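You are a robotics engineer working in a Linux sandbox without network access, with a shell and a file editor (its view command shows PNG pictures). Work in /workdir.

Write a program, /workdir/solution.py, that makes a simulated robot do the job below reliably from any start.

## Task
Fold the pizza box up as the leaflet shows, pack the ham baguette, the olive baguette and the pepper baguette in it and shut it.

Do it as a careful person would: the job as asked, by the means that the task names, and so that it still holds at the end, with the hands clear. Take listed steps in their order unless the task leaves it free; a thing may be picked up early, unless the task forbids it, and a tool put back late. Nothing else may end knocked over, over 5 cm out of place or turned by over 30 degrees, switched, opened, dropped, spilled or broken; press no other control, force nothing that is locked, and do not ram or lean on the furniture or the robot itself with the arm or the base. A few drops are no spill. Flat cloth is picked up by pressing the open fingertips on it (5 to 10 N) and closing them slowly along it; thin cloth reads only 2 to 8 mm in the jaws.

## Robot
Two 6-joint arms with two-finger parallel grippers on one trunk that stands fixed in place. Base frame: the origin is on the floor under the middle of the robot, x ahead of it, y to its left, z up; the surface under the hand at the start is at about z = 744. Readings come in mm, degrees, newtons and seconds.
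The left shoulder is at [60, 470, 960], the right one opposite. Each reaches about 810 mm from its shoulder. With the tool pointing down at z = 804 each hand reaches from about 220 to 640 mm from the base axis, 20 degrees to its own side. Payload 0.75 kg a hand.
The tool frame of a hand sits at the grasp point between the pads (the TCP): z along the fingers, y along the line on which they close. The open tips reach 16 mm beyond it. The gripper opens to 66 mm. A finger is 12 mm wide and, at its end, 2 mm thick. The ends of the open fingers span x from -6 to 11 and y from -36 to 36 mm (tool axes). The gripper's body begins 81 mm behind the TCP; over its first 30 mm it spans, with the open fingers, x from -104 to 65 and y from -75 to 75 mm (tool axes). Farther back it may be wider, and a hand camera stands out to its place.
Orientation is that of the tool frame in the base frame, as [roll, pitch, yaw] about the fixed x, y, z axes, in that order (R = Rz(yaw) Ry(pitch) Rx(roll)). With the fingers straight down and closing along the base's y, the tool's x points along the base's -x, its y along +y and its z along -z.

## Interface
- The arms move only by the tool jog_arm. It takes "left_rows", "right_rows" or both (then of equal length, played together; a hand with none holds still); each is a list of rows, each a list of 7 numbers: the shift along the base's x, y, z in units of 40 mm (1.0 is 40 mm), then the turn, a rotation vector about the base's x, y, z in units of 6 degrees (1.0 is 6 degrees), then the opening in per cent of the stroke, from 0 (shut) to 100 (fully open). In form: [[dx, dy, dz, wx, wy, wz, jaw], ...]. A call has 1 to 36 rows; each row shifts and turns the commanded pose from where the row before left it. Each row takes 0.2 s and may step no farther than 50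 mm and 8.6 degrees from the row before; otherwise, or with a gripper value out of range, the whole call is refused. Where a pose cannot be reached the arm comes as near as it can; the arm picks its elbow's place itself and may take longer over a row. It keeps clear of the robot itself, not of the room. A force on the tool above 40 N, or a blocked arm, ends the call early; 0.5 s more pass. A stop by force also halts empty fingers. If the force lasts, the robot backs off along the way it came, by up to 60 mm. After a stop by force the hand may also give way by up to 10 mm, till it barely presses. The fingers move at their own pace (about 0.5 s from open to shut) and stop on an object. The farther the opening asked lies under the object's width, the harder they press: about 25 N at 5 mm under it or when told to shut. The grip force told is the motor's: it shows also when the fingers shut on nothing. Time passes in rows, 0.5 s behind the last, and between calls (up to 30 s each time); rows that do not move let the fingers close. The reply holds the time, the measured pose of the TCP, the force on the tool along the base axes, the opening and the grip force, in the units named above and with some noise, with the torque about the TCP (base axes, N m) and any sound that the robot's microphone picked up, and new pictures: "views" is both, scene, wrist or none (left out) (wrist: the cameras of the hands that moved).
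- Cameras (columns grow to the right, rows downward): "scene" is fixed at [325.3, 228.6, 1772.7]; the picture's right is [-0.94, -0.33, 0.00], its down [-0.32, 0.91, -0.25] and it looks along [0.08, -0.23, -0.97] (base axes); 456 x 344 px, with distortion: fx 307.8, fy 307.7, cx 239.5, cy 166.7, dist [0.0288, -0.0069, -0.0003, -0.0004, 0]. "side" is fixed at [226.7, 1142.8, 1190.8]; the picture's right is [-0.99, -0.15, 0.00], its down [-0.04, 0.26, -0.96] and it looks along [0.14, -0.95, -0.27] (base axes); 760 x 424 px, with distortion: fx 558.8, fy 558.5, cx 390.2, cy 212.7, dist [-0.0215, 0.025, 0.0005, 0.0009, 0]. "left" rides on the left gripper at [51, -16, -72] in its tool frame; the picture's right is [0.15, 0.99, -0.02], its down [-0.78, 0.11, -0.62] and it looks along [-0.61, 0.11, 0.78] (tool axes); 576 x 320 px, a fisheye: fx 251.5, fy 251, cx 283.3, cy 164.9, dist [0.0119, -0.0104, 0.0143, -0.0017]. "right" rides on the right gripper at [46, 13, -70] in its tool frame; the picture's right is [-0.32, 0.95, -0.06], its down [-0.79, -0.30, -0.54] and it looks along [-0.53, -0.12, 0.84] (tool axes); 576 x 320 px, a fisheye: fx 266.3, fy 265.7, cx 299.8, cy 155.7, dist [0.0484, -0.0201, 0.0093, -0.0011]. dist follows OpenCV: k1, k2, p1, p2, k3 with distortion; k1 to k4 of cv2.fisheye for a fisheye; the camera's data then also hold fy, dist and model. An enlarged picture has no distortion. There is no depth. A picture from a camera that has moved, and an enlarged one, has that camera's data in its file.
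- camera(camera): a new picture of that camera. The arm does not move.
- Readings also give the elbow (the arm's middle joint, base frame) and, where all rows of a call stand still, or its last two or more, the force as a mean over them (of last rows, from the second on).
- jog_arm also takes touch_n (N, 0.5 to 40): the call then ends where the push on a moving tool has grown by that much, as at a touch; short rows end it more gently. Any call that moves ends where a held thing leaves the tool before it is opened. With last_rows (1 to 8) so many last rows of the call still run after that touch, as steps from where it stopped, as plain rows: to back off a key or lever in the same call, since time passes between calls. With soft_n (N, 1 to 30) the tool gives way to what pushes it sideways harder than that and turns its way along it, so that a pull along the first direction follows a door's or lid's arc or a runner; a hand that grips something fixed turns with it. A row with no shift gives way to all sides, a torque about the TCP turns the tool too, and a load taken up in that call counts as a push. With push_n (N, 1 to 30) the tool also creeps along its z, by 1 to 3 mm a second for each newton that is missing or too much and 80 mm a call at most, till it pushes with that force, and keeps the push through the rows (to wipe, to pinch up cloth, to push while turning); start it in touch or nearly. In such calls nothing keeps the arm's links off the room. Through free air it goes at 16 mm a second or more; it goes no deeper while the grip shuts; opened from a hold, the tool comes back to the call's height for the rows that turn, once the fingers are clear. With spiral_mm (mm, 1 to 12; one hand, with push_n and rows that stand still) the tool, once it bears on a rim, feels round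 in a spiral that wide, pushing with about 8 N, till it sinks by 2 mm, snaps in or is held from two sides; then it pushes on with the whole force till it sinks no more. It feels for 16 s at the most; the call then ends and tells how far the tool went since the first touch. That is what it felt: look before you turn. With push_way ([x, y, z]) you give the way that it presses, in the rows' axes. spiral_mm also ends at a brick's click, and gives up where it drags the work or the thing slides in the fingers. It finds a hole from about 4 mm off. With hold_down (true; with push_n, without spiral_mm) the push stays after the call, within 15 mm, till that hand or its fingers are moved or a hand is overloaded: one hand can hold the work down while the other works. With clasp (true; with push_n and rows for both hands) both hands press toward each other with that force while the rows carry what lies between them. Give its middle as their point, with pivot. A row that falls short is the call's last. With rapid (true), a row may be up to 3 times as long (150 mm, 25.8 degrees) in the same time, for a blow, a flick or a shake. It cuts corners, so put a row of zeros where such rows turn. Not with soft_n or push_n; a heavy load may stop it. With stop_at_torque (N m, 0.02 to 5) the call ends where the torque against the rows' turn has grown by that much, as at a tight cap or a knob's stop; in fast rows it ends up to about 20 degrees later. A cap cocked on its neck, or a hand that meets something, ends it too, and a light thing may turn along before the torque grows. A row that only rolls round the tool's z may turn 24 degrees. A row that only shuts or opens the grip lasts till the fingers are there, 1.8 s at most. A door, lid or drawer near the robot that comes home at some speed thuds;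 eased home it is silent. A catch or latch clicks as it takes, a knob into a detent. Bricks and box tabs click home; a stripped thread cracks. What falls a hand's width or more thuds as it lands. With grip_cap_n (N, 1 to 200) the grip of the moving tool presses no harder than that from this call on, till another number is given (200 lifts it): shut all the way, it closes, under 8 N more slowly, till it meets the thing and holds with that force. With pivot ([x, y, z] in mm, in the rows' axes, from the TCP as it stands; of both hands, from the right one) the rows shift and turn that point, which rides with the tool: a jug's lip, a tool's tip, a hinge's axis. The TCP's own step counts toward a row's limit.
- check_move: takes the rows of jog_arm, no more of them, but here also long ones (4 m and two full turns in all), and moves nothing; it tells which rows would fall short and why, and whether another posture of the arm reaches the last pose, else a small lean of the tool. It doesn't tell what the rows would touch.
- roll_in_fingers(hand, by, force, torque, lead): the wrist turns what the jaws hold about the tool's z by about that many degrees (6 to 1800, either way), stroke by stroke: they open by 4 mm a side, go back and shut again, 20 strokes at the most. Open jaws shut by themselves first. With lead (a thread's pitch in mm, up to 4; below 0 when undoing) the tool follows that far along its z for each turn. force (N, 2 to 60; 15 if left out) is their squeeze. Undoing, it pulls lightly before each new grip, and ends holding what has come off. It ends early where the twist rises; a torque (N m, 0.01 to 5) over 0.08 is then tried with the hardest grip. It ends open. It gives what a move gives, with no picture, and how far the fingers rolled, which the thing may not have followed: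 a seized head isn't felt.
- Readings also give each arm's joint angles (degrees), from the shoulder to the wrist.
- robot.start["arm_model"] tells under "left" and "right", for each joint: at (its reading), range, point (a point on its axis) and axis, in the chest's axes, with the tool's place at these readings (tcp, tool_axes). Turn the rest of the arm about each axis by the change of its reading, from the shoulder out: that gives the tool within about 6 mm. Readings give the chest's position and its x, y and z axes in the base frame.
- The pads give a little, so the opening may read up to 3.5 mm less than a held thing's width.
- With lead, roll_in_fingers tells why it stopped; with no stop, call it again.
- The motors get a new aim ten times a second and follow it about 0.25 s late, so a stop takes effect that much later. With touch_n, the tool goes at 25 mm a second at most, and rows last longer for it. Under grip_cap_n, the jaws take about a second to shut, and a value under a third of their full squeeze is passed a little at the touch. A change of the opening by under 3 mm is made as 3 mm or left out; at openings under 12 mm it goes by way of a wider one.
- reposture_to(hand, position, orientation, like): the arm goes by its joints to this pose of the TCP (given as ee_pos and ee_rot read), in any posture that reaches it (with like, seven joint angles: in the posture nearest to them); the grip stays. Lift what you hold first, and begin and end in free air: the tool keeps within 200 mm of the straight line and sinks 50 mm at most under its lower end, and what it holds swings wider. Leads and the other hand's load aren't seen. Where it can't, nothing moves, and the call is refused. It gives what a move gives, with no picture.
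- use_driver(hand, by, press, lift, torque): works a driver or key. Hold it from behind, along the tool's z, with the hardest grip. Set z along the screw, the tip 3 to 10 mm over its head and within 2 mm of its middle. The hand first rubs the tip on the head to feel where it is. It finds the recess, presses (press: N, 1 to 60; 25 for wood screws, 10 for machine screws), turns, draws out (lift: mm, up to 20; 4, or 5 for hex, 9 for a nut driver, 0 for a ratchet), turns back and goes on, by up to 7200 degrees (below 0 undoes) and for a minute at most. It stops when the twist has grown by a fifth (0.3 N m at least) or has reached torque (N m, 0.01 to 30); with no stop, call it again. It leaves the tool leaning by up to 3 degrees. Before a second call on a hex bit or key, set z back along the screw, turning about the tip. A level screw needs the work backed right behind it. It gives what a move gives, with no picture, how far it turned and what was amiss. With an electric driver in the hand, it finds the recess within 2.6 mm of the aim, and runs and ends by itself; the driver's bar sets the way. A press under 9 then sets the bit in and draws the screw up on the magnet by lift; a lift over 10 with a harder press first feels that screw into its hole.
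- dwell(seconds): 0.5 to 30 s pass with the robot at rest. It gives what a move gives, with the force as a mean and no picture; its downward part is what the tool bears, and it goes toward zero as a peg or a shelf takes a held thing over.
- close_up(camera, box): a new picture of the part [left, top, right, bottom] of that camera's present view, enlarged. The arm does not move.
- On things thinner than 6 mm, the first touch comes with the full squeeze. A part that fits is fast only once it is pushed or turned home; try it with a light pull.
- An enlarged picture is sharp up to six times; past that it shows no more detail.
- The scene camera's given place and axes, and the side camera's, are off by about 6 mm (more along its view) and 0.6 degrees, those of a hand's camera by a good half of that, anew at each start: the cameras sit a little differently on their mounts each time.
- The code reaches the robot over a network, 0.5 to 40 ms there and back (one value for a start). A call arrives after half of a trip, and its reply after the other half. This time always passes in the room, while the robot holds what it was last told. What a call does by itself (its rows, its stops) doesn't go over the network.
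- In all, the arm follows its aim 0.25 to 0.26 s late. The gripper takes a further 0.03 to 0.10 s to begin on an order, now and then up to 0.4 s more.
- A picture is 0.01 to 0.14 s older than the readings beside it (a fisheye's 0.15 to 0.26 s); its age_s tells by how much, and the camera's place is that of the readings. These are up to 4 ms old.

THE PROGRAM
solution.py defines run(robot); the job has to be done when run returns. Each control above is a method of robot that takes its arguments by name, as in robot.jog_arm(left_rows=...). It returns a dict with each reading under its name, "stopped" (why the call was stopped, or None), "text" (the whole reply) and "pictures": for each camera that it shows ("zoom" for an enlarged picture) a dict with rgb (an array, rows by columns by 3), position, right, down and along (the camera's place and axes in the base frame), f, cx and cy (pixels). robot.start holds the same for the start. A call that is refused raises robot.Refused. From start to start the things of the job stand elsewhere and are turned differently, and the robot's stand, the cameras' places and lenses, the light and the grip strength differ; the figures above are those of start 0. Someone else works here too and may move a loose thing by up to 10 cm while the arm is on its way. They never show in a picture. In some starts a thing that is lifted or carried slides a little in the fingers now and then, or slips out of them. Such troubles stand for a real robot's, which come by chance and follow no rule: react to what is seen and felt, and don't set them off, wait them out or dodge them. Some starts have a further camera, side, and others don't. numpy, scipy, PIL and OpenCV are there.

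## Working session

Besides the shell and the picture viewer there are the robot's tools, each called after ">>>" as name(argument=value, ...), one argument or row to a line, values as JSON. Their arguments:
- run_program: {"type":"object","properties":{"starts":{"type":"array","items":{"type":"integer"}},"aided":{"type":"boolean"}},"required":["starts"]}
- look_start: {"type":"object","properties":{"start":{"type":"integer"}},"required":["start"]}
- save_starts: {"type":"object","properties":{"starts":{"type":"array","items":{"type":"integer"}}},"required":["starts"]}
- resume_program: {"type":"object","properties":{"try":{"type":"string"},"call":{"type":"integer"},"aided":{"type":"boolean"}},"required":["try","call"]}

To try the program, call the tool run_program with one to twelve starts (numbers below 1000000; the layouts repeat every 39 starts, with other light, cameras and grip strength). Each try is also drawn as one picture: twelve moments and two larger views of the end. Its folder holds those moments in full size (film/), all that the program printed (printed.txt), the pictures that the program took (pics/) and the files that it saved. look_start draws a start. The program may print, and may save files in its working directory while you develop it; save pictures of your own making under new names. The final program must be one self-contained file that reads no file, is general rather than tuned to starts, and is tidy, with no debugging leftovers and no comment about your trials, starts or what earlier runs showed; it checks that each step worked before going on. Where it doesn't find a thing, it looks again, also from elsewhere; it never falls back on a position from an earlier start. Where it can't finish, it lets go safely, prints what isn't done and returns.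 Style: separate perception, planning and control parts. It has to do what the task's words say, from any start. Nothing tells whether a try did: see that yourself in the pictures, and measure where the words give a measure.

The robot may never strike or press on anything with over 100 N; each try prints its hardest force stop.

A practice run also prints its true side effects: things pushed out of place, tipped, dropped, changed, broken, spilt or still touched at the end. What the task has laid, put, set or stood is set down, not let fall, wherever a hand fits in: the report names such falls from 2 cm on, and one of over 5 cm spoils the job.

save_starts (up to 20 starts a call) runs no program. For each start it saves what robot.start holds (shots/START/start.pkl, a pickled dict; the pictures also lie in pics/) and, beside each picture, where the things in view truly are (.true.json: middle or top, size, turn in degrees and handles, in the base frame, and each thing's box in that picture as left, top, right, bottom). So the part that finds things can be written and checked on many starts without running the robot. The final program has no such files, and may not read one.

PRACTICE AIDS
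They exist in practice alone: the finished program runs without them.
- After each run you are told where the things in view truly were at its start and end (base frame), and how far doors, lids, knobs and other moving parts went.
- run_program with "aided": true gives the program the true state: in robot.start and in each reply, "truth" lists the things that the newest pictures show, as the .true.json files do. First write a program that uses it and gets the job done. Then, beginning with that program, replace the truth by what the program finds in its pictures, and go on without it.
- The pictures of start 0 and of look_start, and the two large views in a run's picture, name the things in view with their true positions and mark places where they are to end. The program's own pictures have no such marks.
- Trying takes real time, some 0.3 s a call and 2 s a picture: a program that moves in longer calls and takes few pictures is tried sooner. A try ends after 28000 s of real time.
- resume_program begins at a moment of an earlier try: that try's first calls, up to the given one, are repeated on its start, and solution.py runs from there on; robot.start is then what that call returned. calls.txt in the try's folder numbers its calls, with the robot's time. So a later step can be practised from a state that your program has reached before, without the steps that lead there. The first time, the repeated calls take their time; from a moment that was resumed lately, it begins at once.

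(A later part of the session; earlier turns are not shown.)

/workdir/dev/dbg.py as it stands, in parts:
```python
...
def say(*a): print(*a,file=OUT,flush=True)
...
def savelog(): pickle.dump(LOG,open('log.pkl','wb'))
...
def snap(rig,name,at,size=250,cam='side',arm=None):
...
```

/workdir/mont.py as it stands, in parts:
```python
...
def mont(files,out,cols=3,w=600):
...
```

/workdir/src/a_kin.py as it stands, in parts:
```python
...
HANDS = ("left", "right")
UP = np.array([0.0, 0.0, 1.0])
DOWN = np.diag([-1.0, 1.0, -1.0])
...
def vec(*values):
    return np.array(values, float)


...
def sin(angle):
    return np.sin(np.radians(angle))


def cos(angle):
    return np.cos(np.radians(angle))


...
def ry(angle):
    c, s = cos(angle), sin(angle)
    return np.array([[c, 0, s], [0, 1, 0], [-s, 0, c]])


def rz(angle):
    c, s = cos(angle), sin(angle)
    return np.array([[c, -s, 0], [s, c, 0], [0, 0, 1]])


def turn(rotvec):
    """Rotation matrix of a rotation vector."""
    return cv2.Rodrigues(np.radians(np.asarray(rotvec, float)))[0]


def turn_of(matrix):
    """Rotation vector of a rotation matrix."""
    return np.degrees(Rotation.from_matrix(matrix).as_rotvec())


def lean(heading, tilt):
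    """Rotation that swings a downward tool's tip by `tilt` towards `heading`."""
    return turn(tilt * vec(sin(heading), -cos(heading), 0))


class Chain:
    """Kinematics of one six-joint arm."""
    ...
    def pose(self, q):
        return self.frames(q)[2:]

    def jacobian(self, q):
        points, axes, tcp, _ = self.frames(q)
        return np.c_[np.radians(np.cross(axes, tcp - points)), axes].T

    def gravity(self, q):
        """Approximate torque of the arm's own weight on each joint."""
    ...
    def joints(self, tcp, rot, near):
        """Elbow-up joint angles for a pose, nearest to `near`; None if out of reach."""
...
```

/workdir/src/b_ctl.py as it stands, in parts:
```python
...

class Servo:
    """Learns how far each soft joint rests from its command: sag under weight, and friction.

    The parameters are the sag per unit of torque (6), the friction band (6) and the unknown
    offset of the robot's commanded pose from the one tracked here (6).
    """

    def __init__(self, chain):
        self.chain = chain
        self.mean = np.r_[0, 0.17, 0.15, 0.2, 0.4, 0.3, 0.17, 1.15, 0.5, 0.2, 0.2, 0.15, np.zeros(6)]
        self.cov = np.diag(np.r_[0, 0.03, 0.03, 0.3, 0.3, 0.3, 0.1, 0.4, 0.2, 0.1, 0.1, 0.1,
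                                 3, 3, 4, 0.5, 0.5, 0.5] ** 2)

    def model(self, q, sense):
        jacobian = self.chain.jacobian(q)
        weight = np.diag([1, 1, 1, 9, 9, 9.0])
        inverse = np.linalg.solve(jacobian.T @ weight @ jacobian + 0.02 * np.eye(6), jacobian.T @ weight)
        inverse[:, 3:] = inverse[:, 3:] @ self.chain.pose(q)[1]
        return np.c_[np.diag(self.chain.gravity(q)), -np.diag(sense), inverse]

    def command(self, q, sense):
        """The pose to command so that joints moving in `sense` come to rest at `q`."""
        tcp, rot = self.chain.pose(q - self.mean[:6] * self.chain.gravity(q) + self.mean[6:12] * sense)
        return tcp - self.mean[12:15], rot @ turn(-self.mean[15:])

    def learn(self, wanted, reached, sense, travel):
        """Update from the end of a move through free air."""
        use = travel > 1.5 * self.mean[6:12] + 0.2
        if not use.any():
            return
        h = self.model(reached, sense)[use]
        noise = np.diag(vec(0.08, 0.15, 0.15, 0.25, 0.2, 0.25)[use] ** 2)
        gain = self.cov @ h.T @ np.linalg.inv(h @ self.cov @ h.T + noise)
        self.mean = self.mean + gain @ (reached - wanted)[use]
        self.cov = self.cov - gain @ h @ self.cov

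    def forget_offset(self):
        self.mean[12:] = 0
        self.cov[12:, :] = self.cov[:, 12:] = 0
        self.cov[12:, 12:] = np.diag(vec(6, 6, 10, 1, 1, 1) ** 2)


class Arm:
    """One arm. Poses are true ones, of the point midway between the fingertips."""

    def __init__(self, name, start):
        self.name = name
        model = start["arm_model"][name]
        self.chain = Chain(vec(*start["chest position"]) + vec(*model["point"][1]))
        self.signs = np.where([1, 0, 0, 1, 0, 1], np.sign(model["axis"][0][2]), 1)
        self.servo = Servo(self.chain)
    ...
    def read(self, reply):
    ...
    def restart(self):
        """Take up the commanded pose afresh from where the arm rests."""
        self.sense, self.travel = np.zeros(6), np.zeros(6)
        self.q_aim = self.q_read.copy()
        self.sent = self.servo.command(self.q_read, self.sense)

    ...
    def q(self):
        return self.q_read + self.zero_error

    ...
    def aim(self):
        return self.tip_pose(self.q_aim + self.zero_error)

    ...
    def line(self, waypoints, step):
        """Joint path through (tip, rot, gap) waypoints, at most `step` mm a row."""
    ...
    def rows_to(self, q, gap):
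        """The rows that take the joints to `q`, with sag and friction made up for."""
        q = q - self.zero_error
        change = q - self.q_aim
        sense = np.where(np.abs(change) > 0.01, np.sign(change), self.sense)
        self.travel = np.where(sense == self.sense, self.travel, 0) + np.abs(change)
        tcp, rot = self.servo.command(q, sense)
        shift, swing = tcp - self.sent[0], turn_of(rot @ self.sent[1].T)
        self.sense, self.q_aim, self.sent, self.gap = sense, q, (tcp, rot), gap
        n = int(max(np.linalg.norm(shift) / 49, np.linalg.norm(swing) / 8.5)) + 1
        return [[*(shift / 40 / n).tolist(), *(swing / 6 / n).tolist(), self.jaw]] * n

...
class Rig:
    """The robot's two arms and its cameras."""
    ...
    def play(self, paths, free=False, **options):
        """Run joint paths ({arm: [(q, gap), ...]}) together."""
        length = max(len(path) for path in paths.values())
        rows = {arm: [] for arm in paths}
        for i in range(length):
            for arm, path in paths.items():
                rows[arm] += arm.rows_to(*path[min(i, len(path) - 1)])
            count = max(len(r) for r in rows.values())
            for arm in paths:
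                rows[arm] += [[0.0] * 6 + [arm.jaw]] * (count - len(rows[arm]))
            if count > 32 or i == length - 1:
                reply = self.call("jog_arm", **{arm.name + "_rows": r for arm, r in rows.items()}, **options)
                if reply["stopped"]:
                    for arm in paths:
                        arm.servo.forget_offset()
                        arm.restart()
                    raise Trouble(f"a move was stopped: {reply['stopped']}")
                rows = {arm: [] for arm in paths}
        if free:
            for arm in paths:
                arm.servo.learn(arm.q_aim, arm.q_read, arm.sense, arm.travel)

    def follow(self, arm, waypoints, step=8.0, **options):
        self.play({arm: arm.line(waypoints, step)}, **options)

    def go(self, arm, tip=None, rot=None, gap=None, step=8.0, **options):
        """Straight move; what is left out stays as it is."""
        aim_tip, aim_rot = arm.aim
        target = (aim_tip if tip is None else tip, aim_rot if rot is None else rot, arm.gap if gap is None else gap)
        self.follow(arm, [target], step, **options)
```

View /tmp/m.png

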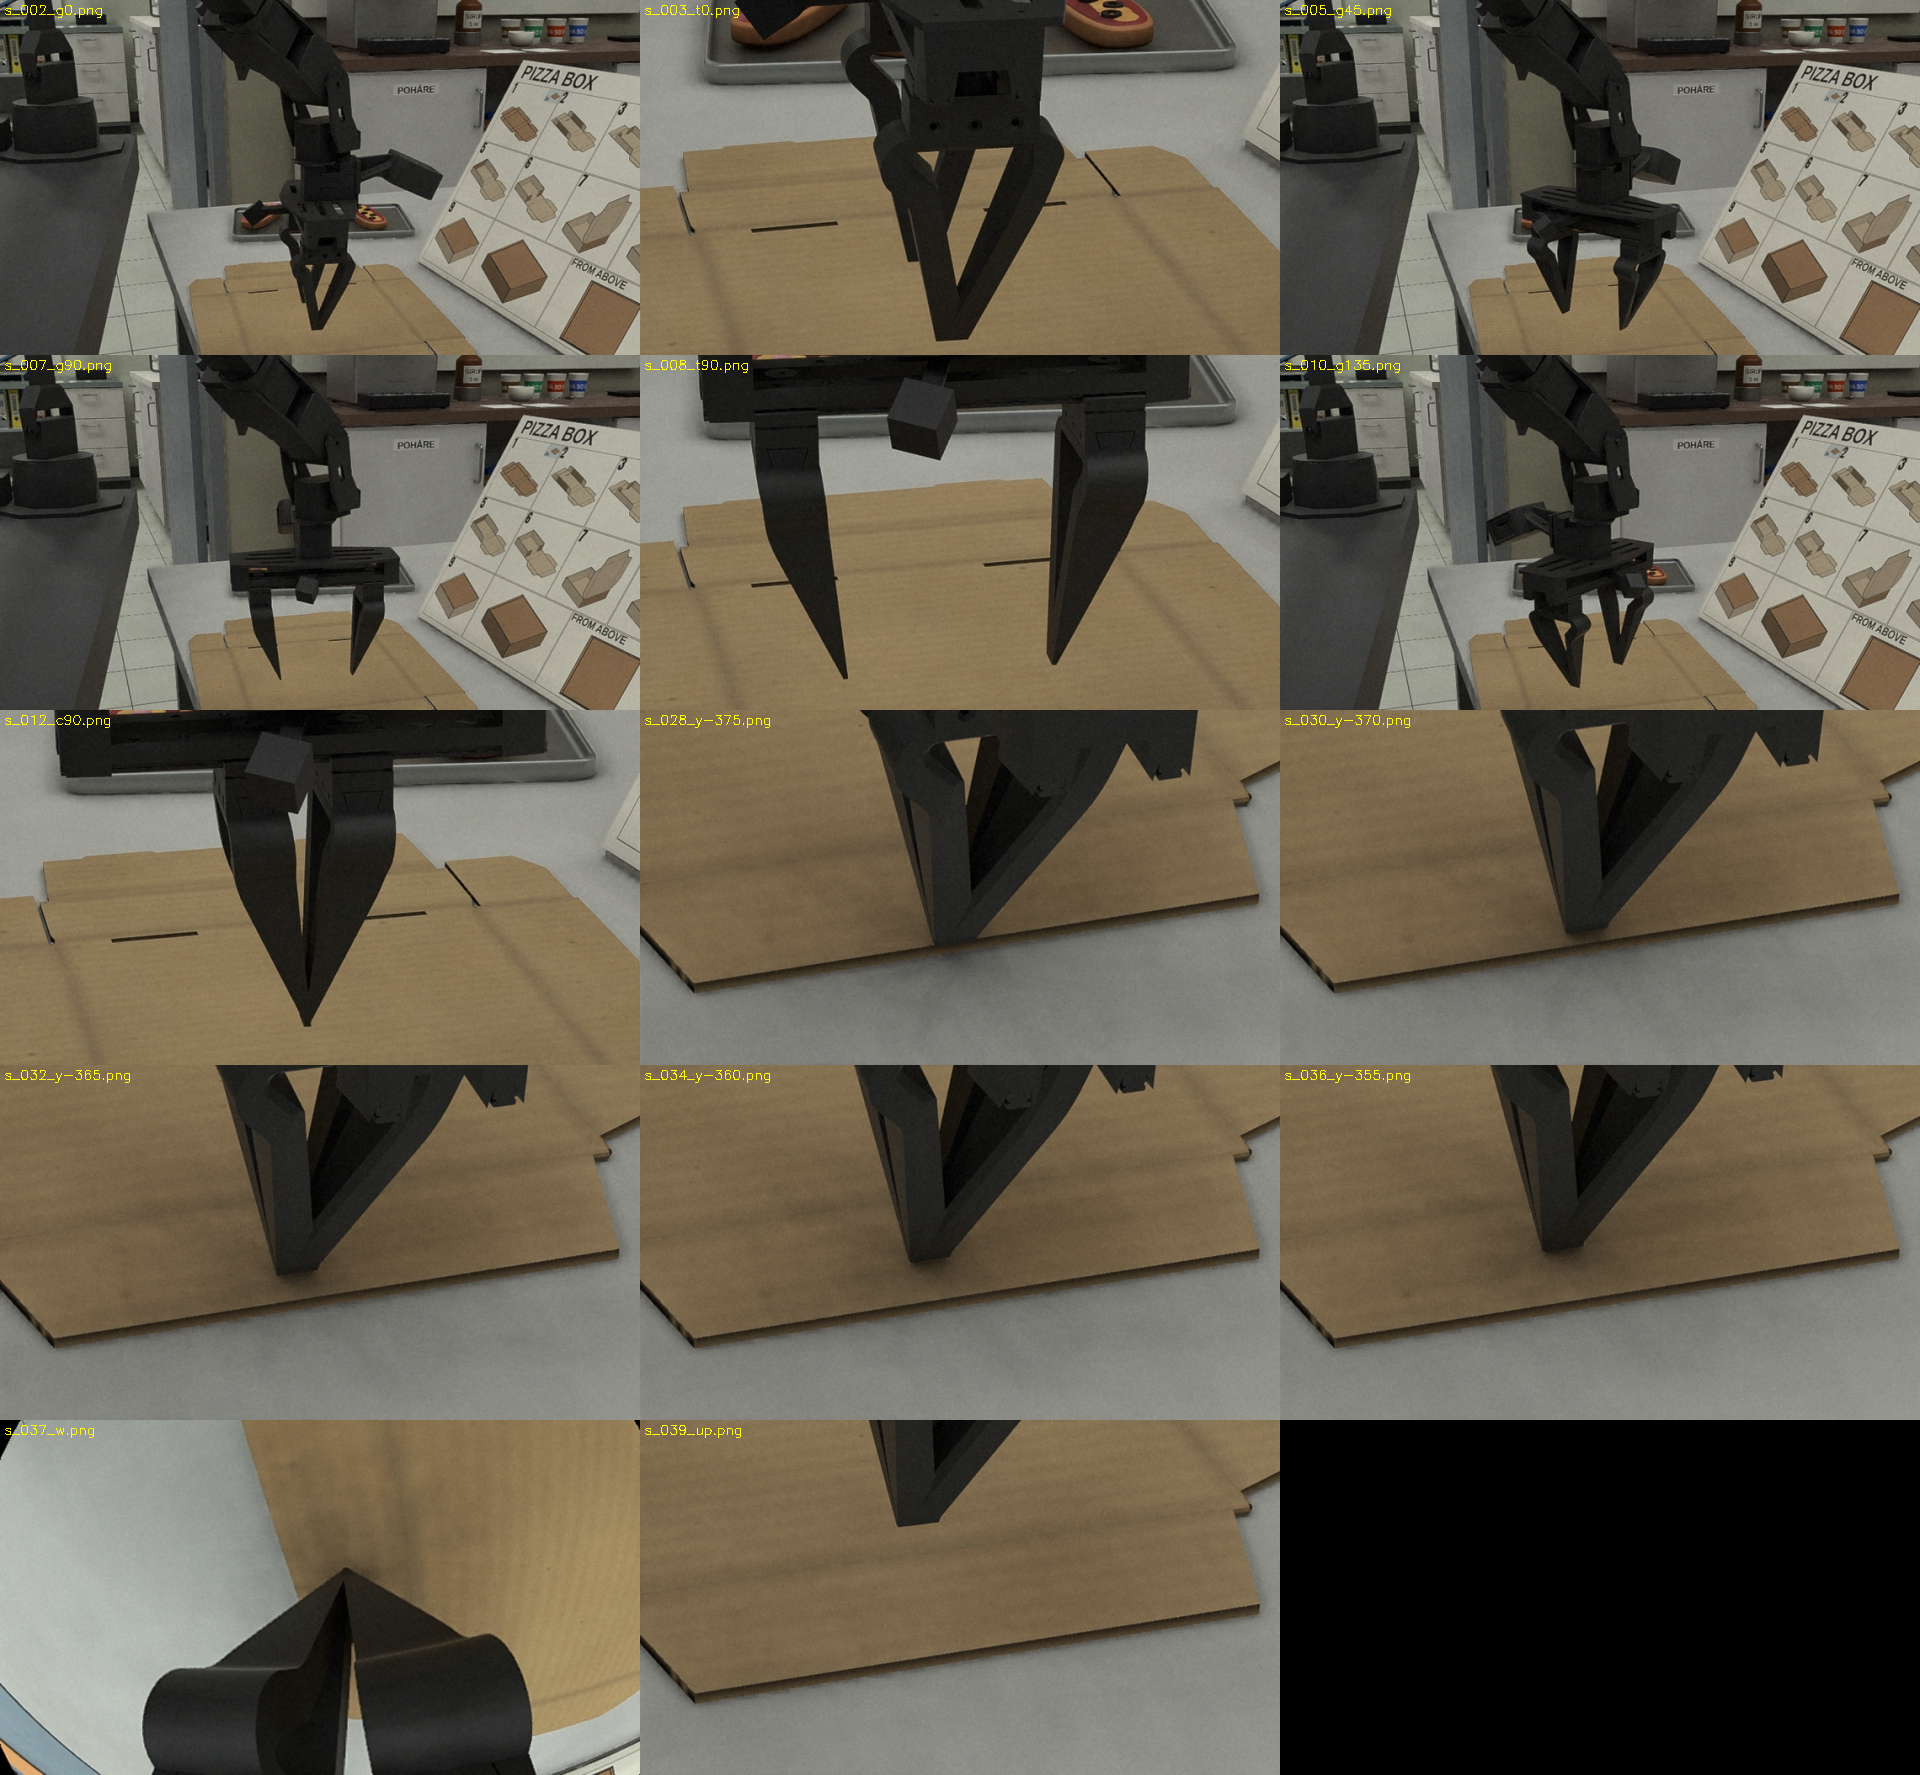

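```bash
cd /workdir; cat > dev/e3.py <<'E'
def run(robot):
    rig=Rig(robot); rng=np.random.default_rng(1)
    try:
        for a in rig.arms.values(): a.servo.mean[:]=0; a.restart()
        for i in range(70):
            P={}
            for a in rig.arms.values():
                while 1:
                    s=np.sign(a.chain.shoulder[1])
                    if i%2==0:
                        hd=s*rng.uniform(5,40); r=rng.uniform(280,720); p=a.chain.shoulder*[1,1,0]+[r*cos(hd),r*sin(hd),rng.uniform(830,960)]
                        R=lean(hd+rng.uniform(-40,40),rng.uniform(-30,55))@rz(hd+rng.uniform(-140,140))@DOWN; st=25
                    else:
                        p=a.aim[0]+rng.uniform(-30,30,3); R=turn(rng.uniform(-5,5,3))@a.aim[1]; st=3
                    try: P[a]=a.line([(p,R,66)],st)
                    except Trouble: continue
                    if min(q[4] for q,g in P[a])>20 and min(q[2] for q,g in P[a])>30: break
            rig.play(P)
    finally: savelog()
E
./mk dev/e3.py
```

```text
(no output)
```

>>> run_program(
  starts=[12,19],
)

```text
start 12: the program ran to its end; ended at 255 s after 70 calls; force stops 0; side effects: none; picture: runs/006_start12/film.png
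truly, at the start (base frame, mm): pizza box middle [404.0, -52.0, 733.0], turned -177.0 degrees; ham baguette middle [377.0, 336.0, 745.0], turned 61.0 degrees; pizza box inside top [404.0, -53.0, 734.0], turned -177.0 degrees; olive baguette middle [536.0, 302.0, 745.0], turned -81.0 degrees; pepper baguette middle [449.0, 300.0, 745.0], turned -126.0 degrees; pizza box right side middle [289.0, -58.0, 733.0], turned to 0.0 degrees (shut 90.0, open 0.0); pizza box right front ear middle [281.0, 64.0, 733.0], turned to -0.0 degrees (shut 90.0, open 0.0); pizza box right back ear middle [296.0, -178.0, 733.0], turned to 0.0 degrees (shut 90.0, open 0.0); baking tray middle [466.0, 314.0, 737.0], turned 85.0 degrees; pizza box front wall middle [397.0, 69.0, 733.0], turned to -0.0 degrees (shut 90.0, open 0.0); pizza box back wall middle [411.0, -172.0, 733.0], turned to -0.0 degrees (shut 90.0, open 0.0); pizza box wall top middle [395.0, 96.0, 733.0], turned to -0.0 degrees (shut 90.0, open 0.0); pizza box inner wall middle [394.0, 123.0, 733.0], turned to 0.0 degrees (shut 90.0, open 0.0); pizza box left side middle [519.0, -45.0, 733.0], turned to 0.0 degrees (shut 90.0, open 0.0); pizza box right lid wing middle [313.0, -297.0, 733.0], turned to 0.0 degrees (shut 90.0, open 0.0); pizza box left front ear middle [512.0, 78.0, 733.0], turned to -0.0 degrees (shut 90.0, open 0.0)
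truly, at the end (base frame, mm): pizza box middle [404.0, -52.0, 733.0], turned -177.0 degrees; ham baguette middle [377.0, 336.0, 745.0], turned 61.0 degrees; pizza box inside top [404.0, -53.0, 734.0], turned -177.0 degrees; olive baguette middle [536.0, 302.0, 745.0], turned -81.0 degrees; pepper baguette middle [449.0, 300.0, 745.0], turned -126.0 degrees; pizza box lid flap middle [425.0, -398.0, 733.0], turned to 0.0 degrees (shut 90.0, open 0.0); pizza box left lid wing middle [524.0, -284.0, 733.0], turned to 0.0 degrees (shut 90.0, open 0.0); baking tray middle [466.0, 314.0, 737.0], turned 85.0 degrees; pizza box lid middle [418.0, -287.0, 733.0], turned to 0.0 degrees (shut 90.0, open 0.0); pizza box right lid wing middle [313.0, -297.0, 733.0], turned to 0.0 degrees (shut 90.0, open 0.0)
truly, parts that move: pizza box right side turns from 90 (shut) to 0 (open) degrees: 0 at the start, 0 to 0 on the way, 0 at the end; pizza box right front ear turns from 90 (shut) to 0 (open) degrees: -0 at the start, -0 to -0 on the way, -0 at the end; pizza box right back ear turns from 90 (shut) to 0 (open) degrees: 0 at the start, 0 to 0 on the way, 0 at the end; pizza box front wall turns from 90 (shut) to 0 (open) degrees: -0 at the start, -0 to -0 on the way, -0 at the end; pizza box back wall turns from 90 (shut) to 0 (open) degrees: -0 at the start, -0 to -0 on the way, -0 at the end; pizza box wall top turns from 90 (shut) to 0 (open) degrees: -0 at the start, -0 to -0 on the way, -0 at the end; pizza box inner wall turns from 90 (shut) to 0 (open) degrees: 0 at the start, 0 to 0 on the way, 0 at the end; pizza box left side turns from 90 (shut) to 0 (open) degrees: 0 at the start, 0 to 0 on the way, 0 at the end

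start 19: the program ran to its end; ended at 258 s after 70 calls; force stops 0; side effects: none; picture: runs/006_start19/film.png
truly, at the start (base frame, mm): pizza box middle [315.0, 10.0, 746.0], turned -175.0 degrees; ham baguette middle [548.0, 291.0, 759.0], turned 79.0 degrees; pizza box inside top [316.0, 8.0, 748.0], turned -175.0 degrees; olive baguette middle [403.0, 313.0, 759.0], turned -116.0 degrees; pepper baguette middle [472.0, 295.0, 759.0], turned -113.0 degrees; pizza box right side middle [200.0, 0.0, 746.0], turned to 0.0 degrees (shut 90.0, open 0.0); pizza box back wall middle [325.0, -111.0, 746.0], turned to -0.0 degrees (shut 90.0, open 0.0); pizza box front wall middle [306.0, 130.0, 746.0], turned to -0.0 degrees (shut 90.0, open 0.0); pizza box left side middle [431.0, 19.0, 746.0], turned to 0.0 degrees (shut 90.0, open 0.0); pizza box right back ear middle [210.0, -119.0, 746.0], turned to 0.0 degrees (shut 90.0, open 0.0); pizza box wall top middle [304.0, 157.0, 746.0], turned to -0.0 degrees (shut 90.0, open 0.0); pizza box right front ear middle [190.0, 122.0, 746.0], turned to -0.0 degrees (shut 90.0, open 0.0); pizza box left back ear middle [440.0, -101.0, 746.0], turned to 0.0 degrees (shut 90.0, open 0.0); pizza box inner wall middle [301.0, 184.0, 746.0], turned to 0.0 degrees (shut 90.0, open 0.0); pizza box left front ear middle [421.0, 141.0, 746.0], turned to -0.0 degrees (shut 90.0, open 0.0); pizza box lid middle [335.0, -226.0, 746.0], turned to 0.0 degrees (shut 90.0, open 0.0)
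truly, at the end (base frame, mm): pizza box middle [315.0, 10.0, 746.0], turned -175.0 degrees; ham baguette middle [548.0, 291.0, 759.0], turned 79.0 degrees; pizza box inside top [316.0, 8.0, 748.0], turned -175.0 degrees; olive baguette middle [403.0, 313.0, 759.0], turned -116.0 degrees; pepper baguette middle [472.0, 295.0, 759.0], turned -113.0 degrees; pizza box lid flap middle [343.0, -337.0, 746.0], turned to 0.0 degrees (shut 90.0, open 0.0); baking tray middle [477.0, 305.0, 750.0], turned -106.0 degrees
truly, parts that move: pizza box right side turns from 90 (shut) to 0 (open) degrees: 0 at the start, 0 to 0 on the way, 0 at the end; pizza box back wall turns from 90 (shut) to 0 (open) degrees: -0 at the start, -0 to -0 on the way, -0 at the end; pizza box front wall turns from 90 (shut) to 0 (open) degrees: -0 at the start, -0 to -0 on the way, -0 at the end; pizza box left side turns from 90 (shut) to 0 (open) degrees: 0 at the start, 0 to 0 on the way, 0 at the end; pizza box right back ear turns from 90 (shut) to 0 (open) degrees: 0 at the start, 0 to 0 on the way, 0 at the end; pizza box wall top turns from 90 (shut) to 0 (open) degrees: -0 at the start, -0 to -0 on the way, -0 at the end; pizza box right front ear turns from 90 (shut) to 0 (open) degrees: -0 at the start, -0 to -0 on the way, -0 at the end; pizza box left back ear turns from 90 (shut) to 0 (open) degrees: 0 at the start, 0 to 0 on the way, 0 at the end
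```

```bash
cd /workdir; cat > /tmp/a.py <<'E'
from dev.u import *
import glob
exec(open('src/a_kin.py').read())
def plot(ax,x,y,c):
    im=np.full((260,320,3),255,'u1'); lo,hi=np.min(y),np.max(y)
    for a,b,k in zip(x,y,c): cv2.circle(im,(int(10+300*(a-min(x))/(np.ptp(x)+1e-9)),int(250-230*(b-lo)/(hi-lo))),2,k,-1)
    cv2.putText(im,f'{ax} x{min(x):.1f}..{max(x):.1f} y{lo:.2f}..{hi:.2f}',(3,12),0,.45,(0,0,0)); return im
ims=[]
for f in sorted(glob.glob('runs/*/log.pkl'))[-2:]:
  L=pickle.load(open(f,'rb'));print(f,len(L))
  for h in HANDS:
    ch=Chain([60,470 if h=='left' else -470,960]); S=[l['st'][h] for l in L]
    Q=np.array([s['q_read'] for s in S]);G=np.array([ch.gravity(q) for q in Q]);sn=np.array([s['sense'] for s in S]);tr=np.array([s['travel'] for s in S])
    use=tr>[.8,3,1.6,1.5,1.5,1.5]; slow=(np.arange(len(S))%2)[:,None]
    def err(x): return np.array([q-ch.joints(s['sent'][0]+x[:3],s['sent'][1]@turn(x[3:6]),q) for s,q in zip(S,Q)])
    fun=lambda x:np.r_[(err(x)-x[6:12]*G+sn*(x[12:18]+x[18:24]*np.abs(G)+x[24:30]*slow))[use],x[6:]*.03]
    r=least_squares(fun,np.zeros(30),loss='soft_l1',f_scale=.1);x=r.x;E=err(x);res=E-x[6:12]*G+sn*(x[12:18]+x[18:24]*np.abs(G)+x[24:30]*slow)
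    print(h,'off',x[:6],'\n sag',x[6:12],'band',x[12:18],'load',x[18:24],'\n slow',x[24:],'sd',np.array([res[use[:,j],j].std() for j in range(6)]))
    if h=='right':
      for j in range(6): ims.append(plot(j,(G if j in(1,2,4) else Q)[use[:,j],j],E[use[:,j],j],[(255*int(s>0),180*int(k),255*int(s<0)) for s,k in zip(sn[use[:,j],j],slow[use[:,j],0])]))
mont(ims,'/tmp/m.png',6,320)
E
./py /tmp/a.py | tr -s ' '
```

```text
runs/006_start12/log.pkl 70
left off [ 0.7 0.49 3.79 0.51 -0.95 0.47] 
 sag [0. 0.19 0.13 0.68 0.14 5.31] band [0.2 0.45 0.44 0.16 0.29 0.23] load [ 0. 0.09 0.01 0.09 -0.16 2.31] 
 slow [ 0.02 -0.1 -0.08 0.02 -0. -0.06] sd [0.15 0.24 0.35 0.36 0.3 0.54]
right off [ 0.77 -0.15 11.54 -1.25 -0.76 -0.09] 
 sag [ 0. 0.23 0.1 0.06 -0.02 2.63] band [0.22 0.59 1.46 0.26 0.31 0.39] load [-0. 0.09 -0.3 0.94 -0.21 -0.3 ] 
 slow [-0.07 0.01 -0. -0.19 -0.01 -0.15] sd [0.16 0.22 0.28 0.33 0.22 0.37]
runs/006_start19/log.pkl 70
left off [-1.11 0.53 3.18 0.61 -0.97 0.37] 
 sag [0. 0.21 0.1 0.53 0.15 2.26] band [0.15 0.53 0.6 0.22 0.34 0.18] load [-0. 0.11 -0.04 0.27 -0.24 -0.38] 
 slow [ 0. -0.08 -0.08 -0.03 -0.01 -0.03] sd [0.14 0.24 0.39 0.32 0.29 0.47]
right off [ 0.39 -1.02 15.06 -1.38 -0.5 -0.01] 
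 sag [0. 0.21 0.11 1.41 0.26 2.55] band [0.2 0.61 0.14 0.29 0.24 0.31] load [ 0. 0.09 0.11 -1.79 -0.15 -2.38] 
 slow [-0.03 -0.11 -0.11 -0.02 0.01 0.04] sd [0.19 0.21 0.33 0.3 0.28 0.35]
```

View /tmp/m.png

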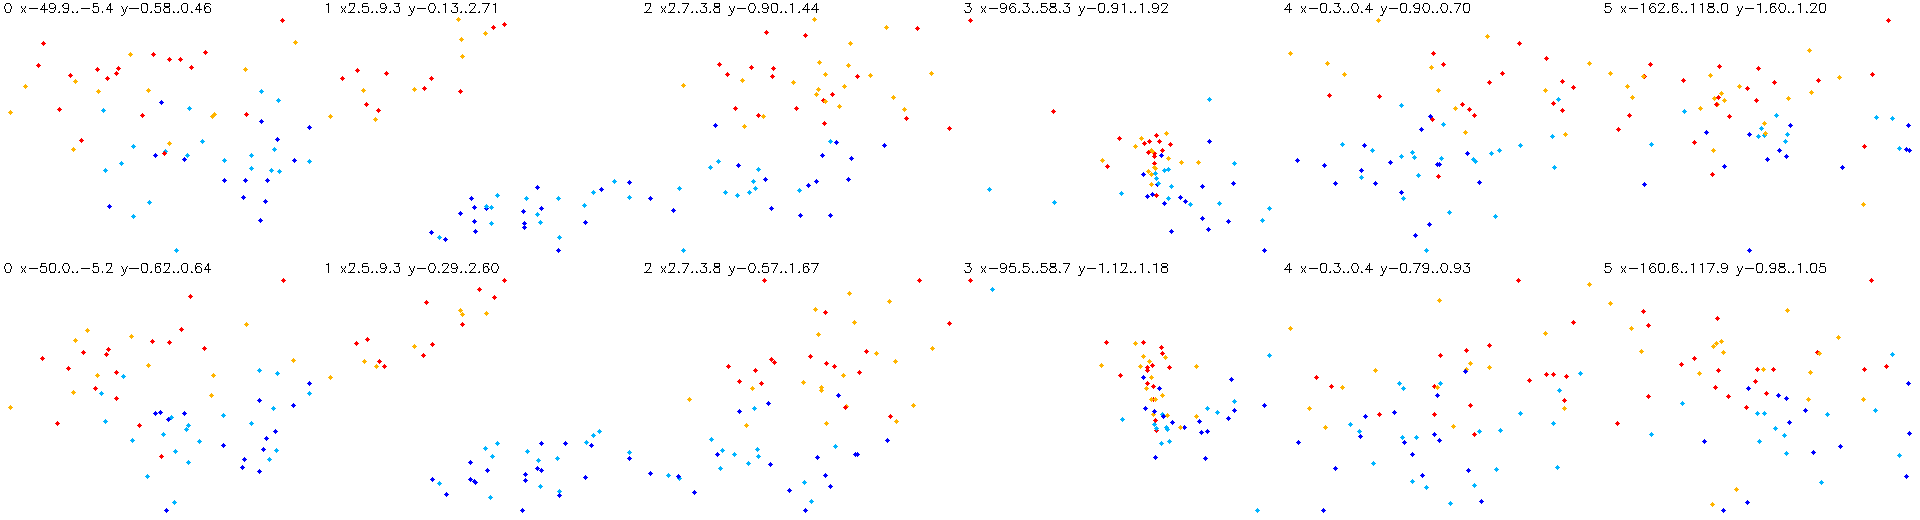

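```bash
cd /workdir; cat > /tmp/a.py <<'E'
from dev.u import *
import glob
exec(open('src/a_kin.py').read())
np.set_printoptions(precision=1)
f='runs/006_start12/log.pkl'
L=pickle.load(open(f,'rb'));h='right'
ch=Chain([60,470 if h=='left' else -470,960]); S=[l['st'][h] for l in L]
t=0
for s,l in list(zip(S,L))[:44]:
    q=s['q_read'];G=ch.gravity(q);band=vec(.18,.55+.09*G[1],.45,.22,.25,.25)
    qc=q-G*[0,.2,.12,.5,.2,2.5]+band*s['sense']*np.minimum(1,s['travel']/band-1)
    p,R=ch.pose(qc); print(p-s['sent'][0],turn_of(R@s['sent'][1].T),turn_of(s['sent'][1].T@R),q.round().astype(int),len(l['kw']['right_rows']),round(l['time']-t,1)); t=l['time']
E
./py /tmp/a.py | tr -s ' '
```

```text
[-0.3 1.9 8.5] [ 0. 1.7 -0. ] [-1.4 -1. -0.2] [ -9 4 108 -5 61 -130] 23 5.2
[0.3 1.1 8.4] [ 0.1 1.4 -0. ] [-1.1 -0.9 -0. ] [ -15 5 104 0 63 -141] 11 2.7
[ 0.5 0.3 10.1] [1.3 0.5 0.4] [-1.3 -0.7 -0.1] [-26 3 108 2 59 -73] 15 3.6
[ 1.5 1.6 11.8] [ 1.5 -0.1 0.4] [-1. -1.2 -0.2] [-32 3 103 4 68 -78] 13 3.1
[ 1.9 1.3 10.1] [ 0.9 1.1 -0.1] [-1.2 -0.7 -0.3] [-27 13 102 -25 50 -94] 30 6.9
[ 0.6 0.1 10.4] [ 1. 1. -0.5] [-1.3 -0.7 0.1] [-28 16 96 -28 52 -93] 13 3.1
[ 0.7 1.4 11. ] [ 0.6 -1.3 0.4] [-1.3 -0.8 -0.1] [-13 28 85 15 43 6] 22 5.0
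[ 0.4 2.9 11.9] [ 0.6 -1.4 0.7] [-1.3 -0.9 -0.4] [-13 33 81 13 41 4] 13 3.2
[ 0.4 0.9 11.5] [ 1.4 -0.9 -0.3] [-1.2 -1.2 0.2] [-10 14 108 3 63 -23] 9 2.3
[ 1.2 2.8 11.5] [ 1.7 -0.6 0. ] [-1.6 -0.9 -0. ] [-10 14 109 3 56 -21] 13 3.2
[-0.2 1.4 13. ] [ 1.6 -0.2 -0.4] [-1.4 -0.9 -0.2] [-35 38 67 -6 94 -61] 18 4.1
[ 1. 0.5 15.1] [ 1.5 -0.3 -0.4] [-1.1 -1.1 -0.1] [-33 38 69 -8 91 -62] 9 2.4
[ 1.1 0.5 11.2] [ 0.9 -0.6 0.9] [-1.2 -0.7 0. ] [-45 -9 130 23 26 -60] 12 3.0
[ 0.1 0.7 11.5] [ 1.1 -0.5 1.2] [-1.5 -0.8 -0.3] [-50 -10 130 23 30 -66] 12 2.9
[ 0.4 1.1 11.2] [ 0. 1.6 -0.1] [-1.3 -0.8 0.1] [ -5 17 93 -1 89 -125] 24 5.4
[ 0.9 1.2 11.8] [-0. 1.7 0. ] [-1.4 -0.9 -0. ] [ -8 16 100 -3 84 -132] 13 3.1
[ 0.9 0.2 11.7] [0.5 1.1 0.5] [-1.1 -0.7 -0.2] [ -34 29 97 40 30 -154] 15 3.6
[-0. 1.2 9.2] [0.9 1.5 0.6] [-1.6 -1. 0.1] [ -32 29 102 54 24 -163] 10 2.7
[ 1. 0.4 11.6] [ 1. -0.9 0.8] [-1.3 -0.8 -0.4] [-37 5 122 30 41 -55] 24 5.4
[ 0.9 0.3 11.9] [ 1.1 -0.8 0.8] [-1.4 -0.7 -0.1] [-40 2 125 32 36 -58] 14 3.3
[ 0.8 0.8 11. ] [ 1.5 -0.7 -0.3] [-1.4 -0.8 -0.1] [-28 8 101 -4 85 -32] 14 3.4
[ 2. -0. 12.] [ 1.4 -0.8 -0.5] [-1.5 -1. 0. ] [-29 8 105 -1 84 -32] 10 2.5
[ 1.3 0.7 11.6] [1.9 0.2 0.2] [-1.6 -1.1 -0.1] [-12 26 83 2 71 -51] 11 2.8
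[ 1.6 1.4 12.6] [1.8 0.1 0.1] [-1.4 -1.1 -0.1] [-11 31 77 6 76 -55] 9 2.3
[1. 0.5 9.5] [ 1.2 1.5 -0.6] [-1.7 -1.1 0.1] [-25 16 123 -96 20 -32] 23 5.2
[ 1.7 1.2 11. ] [ 0.8 1.1 -0.4] [-1.2 -0.8 -0.1] [-23 13 122 -86 27 -41] 11 2.7
[ 2.6 0.5 10.6] [ 1. -1.2 0.2] [-1.4 -0.7 -0.3] [-29 29 78 0 77 -4] 23 5.2
[ 1. -0. 10.1] [ 0.7 -1.3 0.1] [-1.2 -0.8 -0.2] [-27 29 76 0 82 1] 7 2.0
[ 1.5 -1. 11.2] [-0.9 -0.7 -0.7] [-1. -0.8 -0.1] [-41 23 104 55 35 26] 17 4.0
[ 2.6 0.2 12.3] [-0.9 -1.1 -0.8] [-1.4 -0.8 0. ] [-36 22 109 58 25 24] 14 3.4
[ 2.7 -0.7 10.2] [-1.4 -0.8 -0. ] [-1.4 -0.8 0. ] [ -8 18 100 -1 61 116] 8 2.1
[ 1.6 -0.7 10.7] [-1.4 -0.4 0. ] [-1. -1. -0.1] [ -5 22 95 -1 62 115] 10 2.6
[ 1.3 0. 10.6] [-1.2 -0.7 -1. ] [-1.4 -0.9 0.3] [-21 29 88 7 32 98] 20 4.5
[ 1.4 -0.3 10.8] [-1.1 -0.6 -0.6] [-1.2 -0.8 0.1] [-18 32 78 6 41 101] 14 3.5
[ 1.5 -1.4 10. ] [-1.4 -0.8 0. ] [-1.1 -1.1 -0.2] [-23 -5 125 0 47 82] 18 4.1
[ 1. -0.4 11.2] [-1.2 -0.9 -0. ] [-1.2 -0.9 -0.1] [-21 -5 122 -3 51 87] 8 2.2
[ 1.4 -1.1 10.5] [-0.4 -1.3 0. ] [-1. -0.9 -0. ] [-34 16 92 1 72 32] 29 6.3
[ 0.7 -1.1 10.1] [-0.1 -1.3 0. ] [-1.1 -0.7 -0. ] [-37 16 89 -1 74 26] 12 3.0
[ 0.9 -0.5 11.3] [ 0.8 -1.1 -0.5] [-1.1 -0.9 0.1] [-24 28 78 4 94 -9] 29 6.3
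[ 1.3 0.3 10.6] [ 1. -0.8 -0.7] [-1.4 -0.5 0.1] [-24 29 79 7 94 -7] 14 3.4
[ 1.5 -1.5 10.4] [1.3 0.5 0. ] [-1.2 -0.6 -0.1] [-15 18 84 2 86 -63] 13 3.1
[ 1. -0.4 10.3] [1.5 0.7 0. ] [-1.5 -0.7 -0.1] [-14 16 84 6 89 -65] 11 2.8
[ 1.3 -1.2 9.3] [-0. -1. 0.6] [-1.1 -0.5 -0.2] [-12 -2 121 -19 31 55] 29 6.4
[ 1.2 -0.6 9.4] [ 0.1 -1.2 0.4] [-1.1 -0.6 0. ] [-10 -4 120 -18 37 52] 9 2.3
```

```bash
cd /workdir; cat > /tmp/p.py <<'E'
import re
s=open('src/b_ctl.py').read()
a=s.index('class Servo');b=s.index('class Arm')
s=s[:a]+'''class Servo:
    """Makes up for the soft joints: their give under load, and their friction.

    It learns the offset between the robot's commanded pose and the one tracked here (6 numbers)
    and how much the friction of the shoulder and the elbow differs from the usual (2 numbers).
    """

    GIVE = vec(0.25, 0.2, 0.12, 0.4, 0.2, 2.0)
    FRICTION = vec(0.17, 0.48, 0.4, 0.2, 0.25, 0.2)
    LOAD_FRICTION = vec(0, 0.09, 0, 0, 0, 0)
    SCATTER = vec(0.16, 0.22, 0.3, 0.33, 0.26, 0.4)

    def __init__(self, chain):
        self.chain = chain
        self.mean = np.zeros(8)
        self.cov = np.diag(vec(3, 3, 7, 1.3, 1.3, 0.7, 0.08, 0.08) ** 2)

    def band(self, q):
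        extra = vec(0, *self.mean[6:], 0, 0, 0)
        return self.FRICTION + self.LOAD_FRICTION * np.abs(self.chain.gravity(q)) + extra

    def command(self, q, sense, push):
        """The pose to command so that joints moving in `sense` rest at `q` and press with `push`."""
        torque = self.chain.gravity(q) - np.degrees(self.chain.jacobian(q)[:3].T @ push) / 1000
        tcp, rot = self.chain.pose(q - self.GIVE * torque + self.band(q) * sense)
        return tcp - self.mean[:3], rot @ turn(-self.mean[3:6])

    def learn(self, wanted, reached, sense, travel):
        """Update from the end of a move through free air."""
        use = travel > self.band(reached) + 0.3
        if not use.any() or abs(reached[4]) < 12 or reached[2] < 25:
            return
        inverse = np.linalg.inv(self.chain.jacobian(reached))
        inverse[:, 3:] = inverse[:, 3:] @ self.chain.pose(reached)[1]
        h = np.c_[inverse, -np.diag(sense)[:, 1:3]][use]
        gain = self.cov @ h.T @ np.linalg.inv(h @ self.cov @ h.T + np.diag(self.SCATTER[use] ** 2))
        self.mean = self.mean + gain @ (reached - wanted)[use]
        self.cov = self.cov - gain @ h @ self.cov + np.diag(vec(0.1, 0.1, 0.15, 0.02, 0.02, 0.02, 0, 0) ** 2)

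    def forget_offset(self):
        self.mean[:6] = 0
        self.cov = np.diag(vec(6, 6, 10, 1.5, 1.5, 1, 0.05, 0.05) ** 2)


'''+s[b:]
s=s.replace('self.servo.command(self.q_read, self.sense)','self.servo.command(self.q_read, self.sense, self.push)').replace('self.servo.command(q, sense)','self.servo.command(q, sense, self.push)')
s=s.replace('self.sense, self.travel = np.zeros(6), np.zeros(6)','self.sense, self.travel, self.push = np.zeros(6), np.zeros(6), np.zeros(3)')
s=s.replace('''arm.sense, arm.travel)
''','''arm.sense, arm.travel)
        for arm in paths:
            arm.travel = np.zeros(6)
''')
s=s.rstrip()+'''

    def touch_down(self, arm, depth):
        """Lower the hand by up to `depth` until it stops following; tells whether it touched."""
        start, lags = arm.aim[0], [arm.pose[0][2] - arm.aim[0][2]]
        for drop in np.arange(2.5, depth + 6, 2.5):
            self.go(arm, start - drop * UP, step=2.5)
            lags.append(arm.pose[0][2] - arm.aim[0][2])
            if len(lags) > 2 and lags[-1] - lags[-3] > 3.2 and lags[-1] > 2.5:
                return True
        return False

    def bear(self, arm, newtons):
        """Press straight down from where the hand rests, with the shoulder alone driving."""
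        arm.q_aim, arm.sense, arm.push = arm.q_read.copy(), vec(0, 1, 0, 0, 0, 0), -newtons * UP
        self.play({arm: [(arm.q, arm.gap)]})


'''
open('src/b_ctl.py','w').write(s)
E
python3 /tmp/p.py; cat > dev/e2.py <<'E'
def run(robot):
    rig=Rig(robot); L,R=rig.left,rig.right
    R.zero_error=vec(1.97,.5,-.3,-5.24,-.8,4.6); L.zero_error=vec(-1.33,.25,-.5,4.6,.73,-.8)
    o=vec(404,-52,731.1); B=rz(3.4); W=lambda x,y,z:o+B@vec(x,y,z)
    try:
        for p in([380,-200,900],[300,-330,850],[450,-300,900],[400,-250,820]):
            rig.go(R,vec(*p),rz(60)@DOWN,66,step=30,free=True); say(R.pose[0]-R.aim[0])
        # far wing: hinge 87.2, edge 127.2 ; A at 76
        A=76
        def pose(phi,g,z=3.2):
            return W(A+g/2*cos(phi),-250,z+g/2*sin(phi)),B@ry(-phi)@rz(90)@DOWN,g
        at=W(95,-250,20)
        rig.go(R,*pose(-3,60,12),step=10,free=True); say(R.pose[0]-R.aim[0])
        say(rig.touch_down(R,15),B.T@(R.pose[0]-o)); o[2]+=(B.T@(R.pose[0]-o))[2]-1.6
        rig.bear(R,4); snap(rig,'down',at,200,arm=R)
        for phi,g in((-3,54),(-3,49),(3,47),(8,45),(15,42),(20,36),(20,28),(15,20),(10,12),(5,5)):
            rig.go(R,*pose(phi,g),step=2); snap(rig,f'p{phi}g{g}',at,200,arm=R)
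        R.push[:]=0
        rig.go(R,W(A+25,-250,10),gap=66); snap(rig,'open',at,200,arm=R)
    finally: savelog()
E
./mk dev/e2.py
```

```text
(no output)
```

>>> run_program(
  starts=[12],
  aided=true,
)

```text
start 12: the program ran to its end; ended at 32 s after 36 calls; force stops 0; side effects: none; picture: runs/007_start12/film.png
truly, at the start (base frame, mm): pizza box middle [404.0, -52.0, 733.0], turned -177.0 degrees; ham baguette middle [377.0, 336.0, 745.0], turned 61.0 degrees; pizza box inside top [404.0, -53.0, 734.0], turned -177.0 degrees; olive baguette middle [536.0, 302.0, 745.0], turned -81.0 degrees; pepper baguette middle [449.0, 300.0, 745.0], turned -126.0 degrees; pizza box right side middle [289.0, -58.0, 733.0], turned to 0.0 degrees (shut 90.0, open 0.0); pizza box right front ear middle [281.0, 64.0, 733.0], turned to -0.0 degrees (shut 90.0, open 0.0); pizza box right back ear middle [296.0, -178.0, 733.0], turned to 0.0 degrees (shut 90.0, open 0.0); baking tray middle [466.0, 314.0, 737.0], turned 85.0 degrees; pizza box front wall middle [397.0, 69.0, 733.0], turned to -0.0 degrees (shut 90.0, open 0.0); pizza box back wall middle [411.0, -172.0, 733.0], turned to -0.0 degrees (shut 90.0, open 0.0); pizza box wall top middle [395.0, 96.0, 733.0], turned to -0.0 degrees (shut 90.0, open 0.0); pizza box inner wall middle [394.0, 123.0, 733.0], turned to 0.0 degrees (shut 90.0, open 0.0); pizza box left side middle [519.0, -45.0, 733.0], turned to 0.0 degrees (shut 90.0, open 0.0); pizza box right lid wing middle [313.0, -297.0, 733.0], turned to 0.0 degrees (shut 90.0, open 0.0); pizza box left front ear middle [512.0, 78.0, 733.0], turned to -0.0 degrees (shut 90.0, open 0.0)
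truly, at the end (base frame, mm): pizza box middle [398.0, -49.0, 733.0], turned -179.0 degrees; ham baguette middle [377.0, 336.0, 745.0], turned 61.0 degrees; pizza box inside top [398.0, -50.0, 734.0], turned -179.0 degrees; olive baguette middle [536.0, 302.0, 745.0], turned -81.0 degrees; pepper baguette middle [449.0, 300.0, 745.0], turned -126.0 degrees; pizza box left lid wing middle [509.0, -286.0, 733.0], turned to 0.1 degrees (shut 90.0, open 0.0); pizza box lid middle [403.0, -285.0, 733.0], turned to 0.0 degrees (shut 90.0, open 0.0); pizza box left back ear middle [516.0, -167.0, 733.0], turned to 0.0 degrees (shut 90.0, open 0.0); pizza box lid flap middle [405.0, -396.0, 733.0], turned to 0.0 degrees (shut 90.0, open 0.0); pizza box back wall middle [401.0, -169.0, 733.0], turned to -0.0 degrees (shut 90.0, open 0.0); pizza box right lid wing middle [297.0, -290.0, 733.0], turned to 0.0 degrees (shut 90.0, open 0.0); pizza box left side middle [514.0, -46.0, 733.0], turned to 0.0 degrees (shut 90.0, open 0.0); pizza box right back ear middle [285.0, -171.0, 733.0], turned to 0.0 degrees (shut 90.0, open 0.0); baking tray middle [466.0, 314.0, 737.0], turned 85.0 degrees; leaflet middle [703.0, -77.0, 864.0], turned -78.0 degrees; pizza box inner wall middle [395.0, 127.0, 733.0], turned to -0.0 degrees (shut 90.0, open 0.0)
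truly, parts that move: pizza box right side turns from 90 (shut) to 0 (open) degrees: 0 at the start, 0 to 0 on the way, -0 at the end; pizza box right front ear turns from 90 (shut) to 0 (open) degrees: -0 at the start, -0 to -0 on the way, -0 at the end; pizza box right back ear turns from 90 (shut) to 0 (open) degrees: 0 at the start, 0 to 0 on the way, 0 at the end; pizza box front wall turns from 90 (shut) to 0 (open) degrees: -0 at the start, -0 to -0 on the way, -0 at the end; pizza box back wall turns from 90 (shut) to 0 (open) degrees: -0 at the start, -0 to -0 on the way, -0 at the end; pizza box wall top turns from 90 (shut) to 0 (open) degrees: -0 at the start, -0 to -0 on the way, -0 at the end; pizza box inner wall turns from 90 (shut) to 0 (open) degrees: 0 at the start, 0 to 0 on the way, -0 at the end; pizza box left side turns from 90 (shut) to 0 (open) degrees: 0 at the start, 0 to 0 on the way, 0 at the end
```

```bash
cd /workdir; ./last 4 420
```

```text
runs/007_start12
[-0.1 1.4 -4. ]
[ 1.8 0.2 -1.2]
[-2.4 0.1 1.2]
[ 0.9 -0.5 0.1]
[ 0.5 -1.6 -0. ]
True [ 110.6 -250.9 -0.4]
14 down box [404, -51, 733] -177 t0 | err [ 0. -0. 0.] F [-2.7 -0.6 8. ] w 60.4
16 p-3g54 box [403, -51, 733] -177 t0 | err [-0.3 0. -0.6] F [15.5 4.6 -5.4] w 54.5
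18 p-3g49 box [402, -50, 733] -177 t0 | err [-0.1 0.4 -0.5] F [16.1 5.1 -4.7] w 49.2
20 p3g47 box [402, -50, 733] -177 t0 | err [ 0.3 0.5 -0.2] F [15.1 4.7 -4.3] w 46.2
22 p8g45 box [402, -50, 733] -178 t0 | err [ 0.6 -0. -0.2] F [13. 4.2 -3.8] w 46.2
24 p15g42 box [402, -50, 733] -178 t0 | err [ 0.6 -0.1 0.4] F [12.5 4.3 -3.3] w 42.9
26 p20g36 box [402, -50, 733] -178 t0 | err [ 0.5 -0.2 0.4] F [11.2 4.8 -3.8] w 35.6
28 p20g28 box [401, -50, 733] -178 t0 | err [ 0.8 -0.4 0.5] F [12.3 4.3 -4.5] w 27.4
30 p15g20 box [401, -50, 733] -178 t0 | err [ 0.9 -0.1 0.3] F [-9.8 -3.2 6. ] w 20.1
32 p10g12 box [401, -50, 733] -178 t0 | err [ 0.8 -0.2 0.1] F [-10.7 -3.3 5.2] w 11.6
34 p5g5 box [401, -49, 733] -178 t0 | err [ 1.2 -0.2 0.4] F [-5.5 -1.4 5.2] w 8.9
36 open box [398, -49, 733] -179 t0 | err [0.1 1.3 1.6] F [-12.6 -4.5 2.8] w 65.7
```

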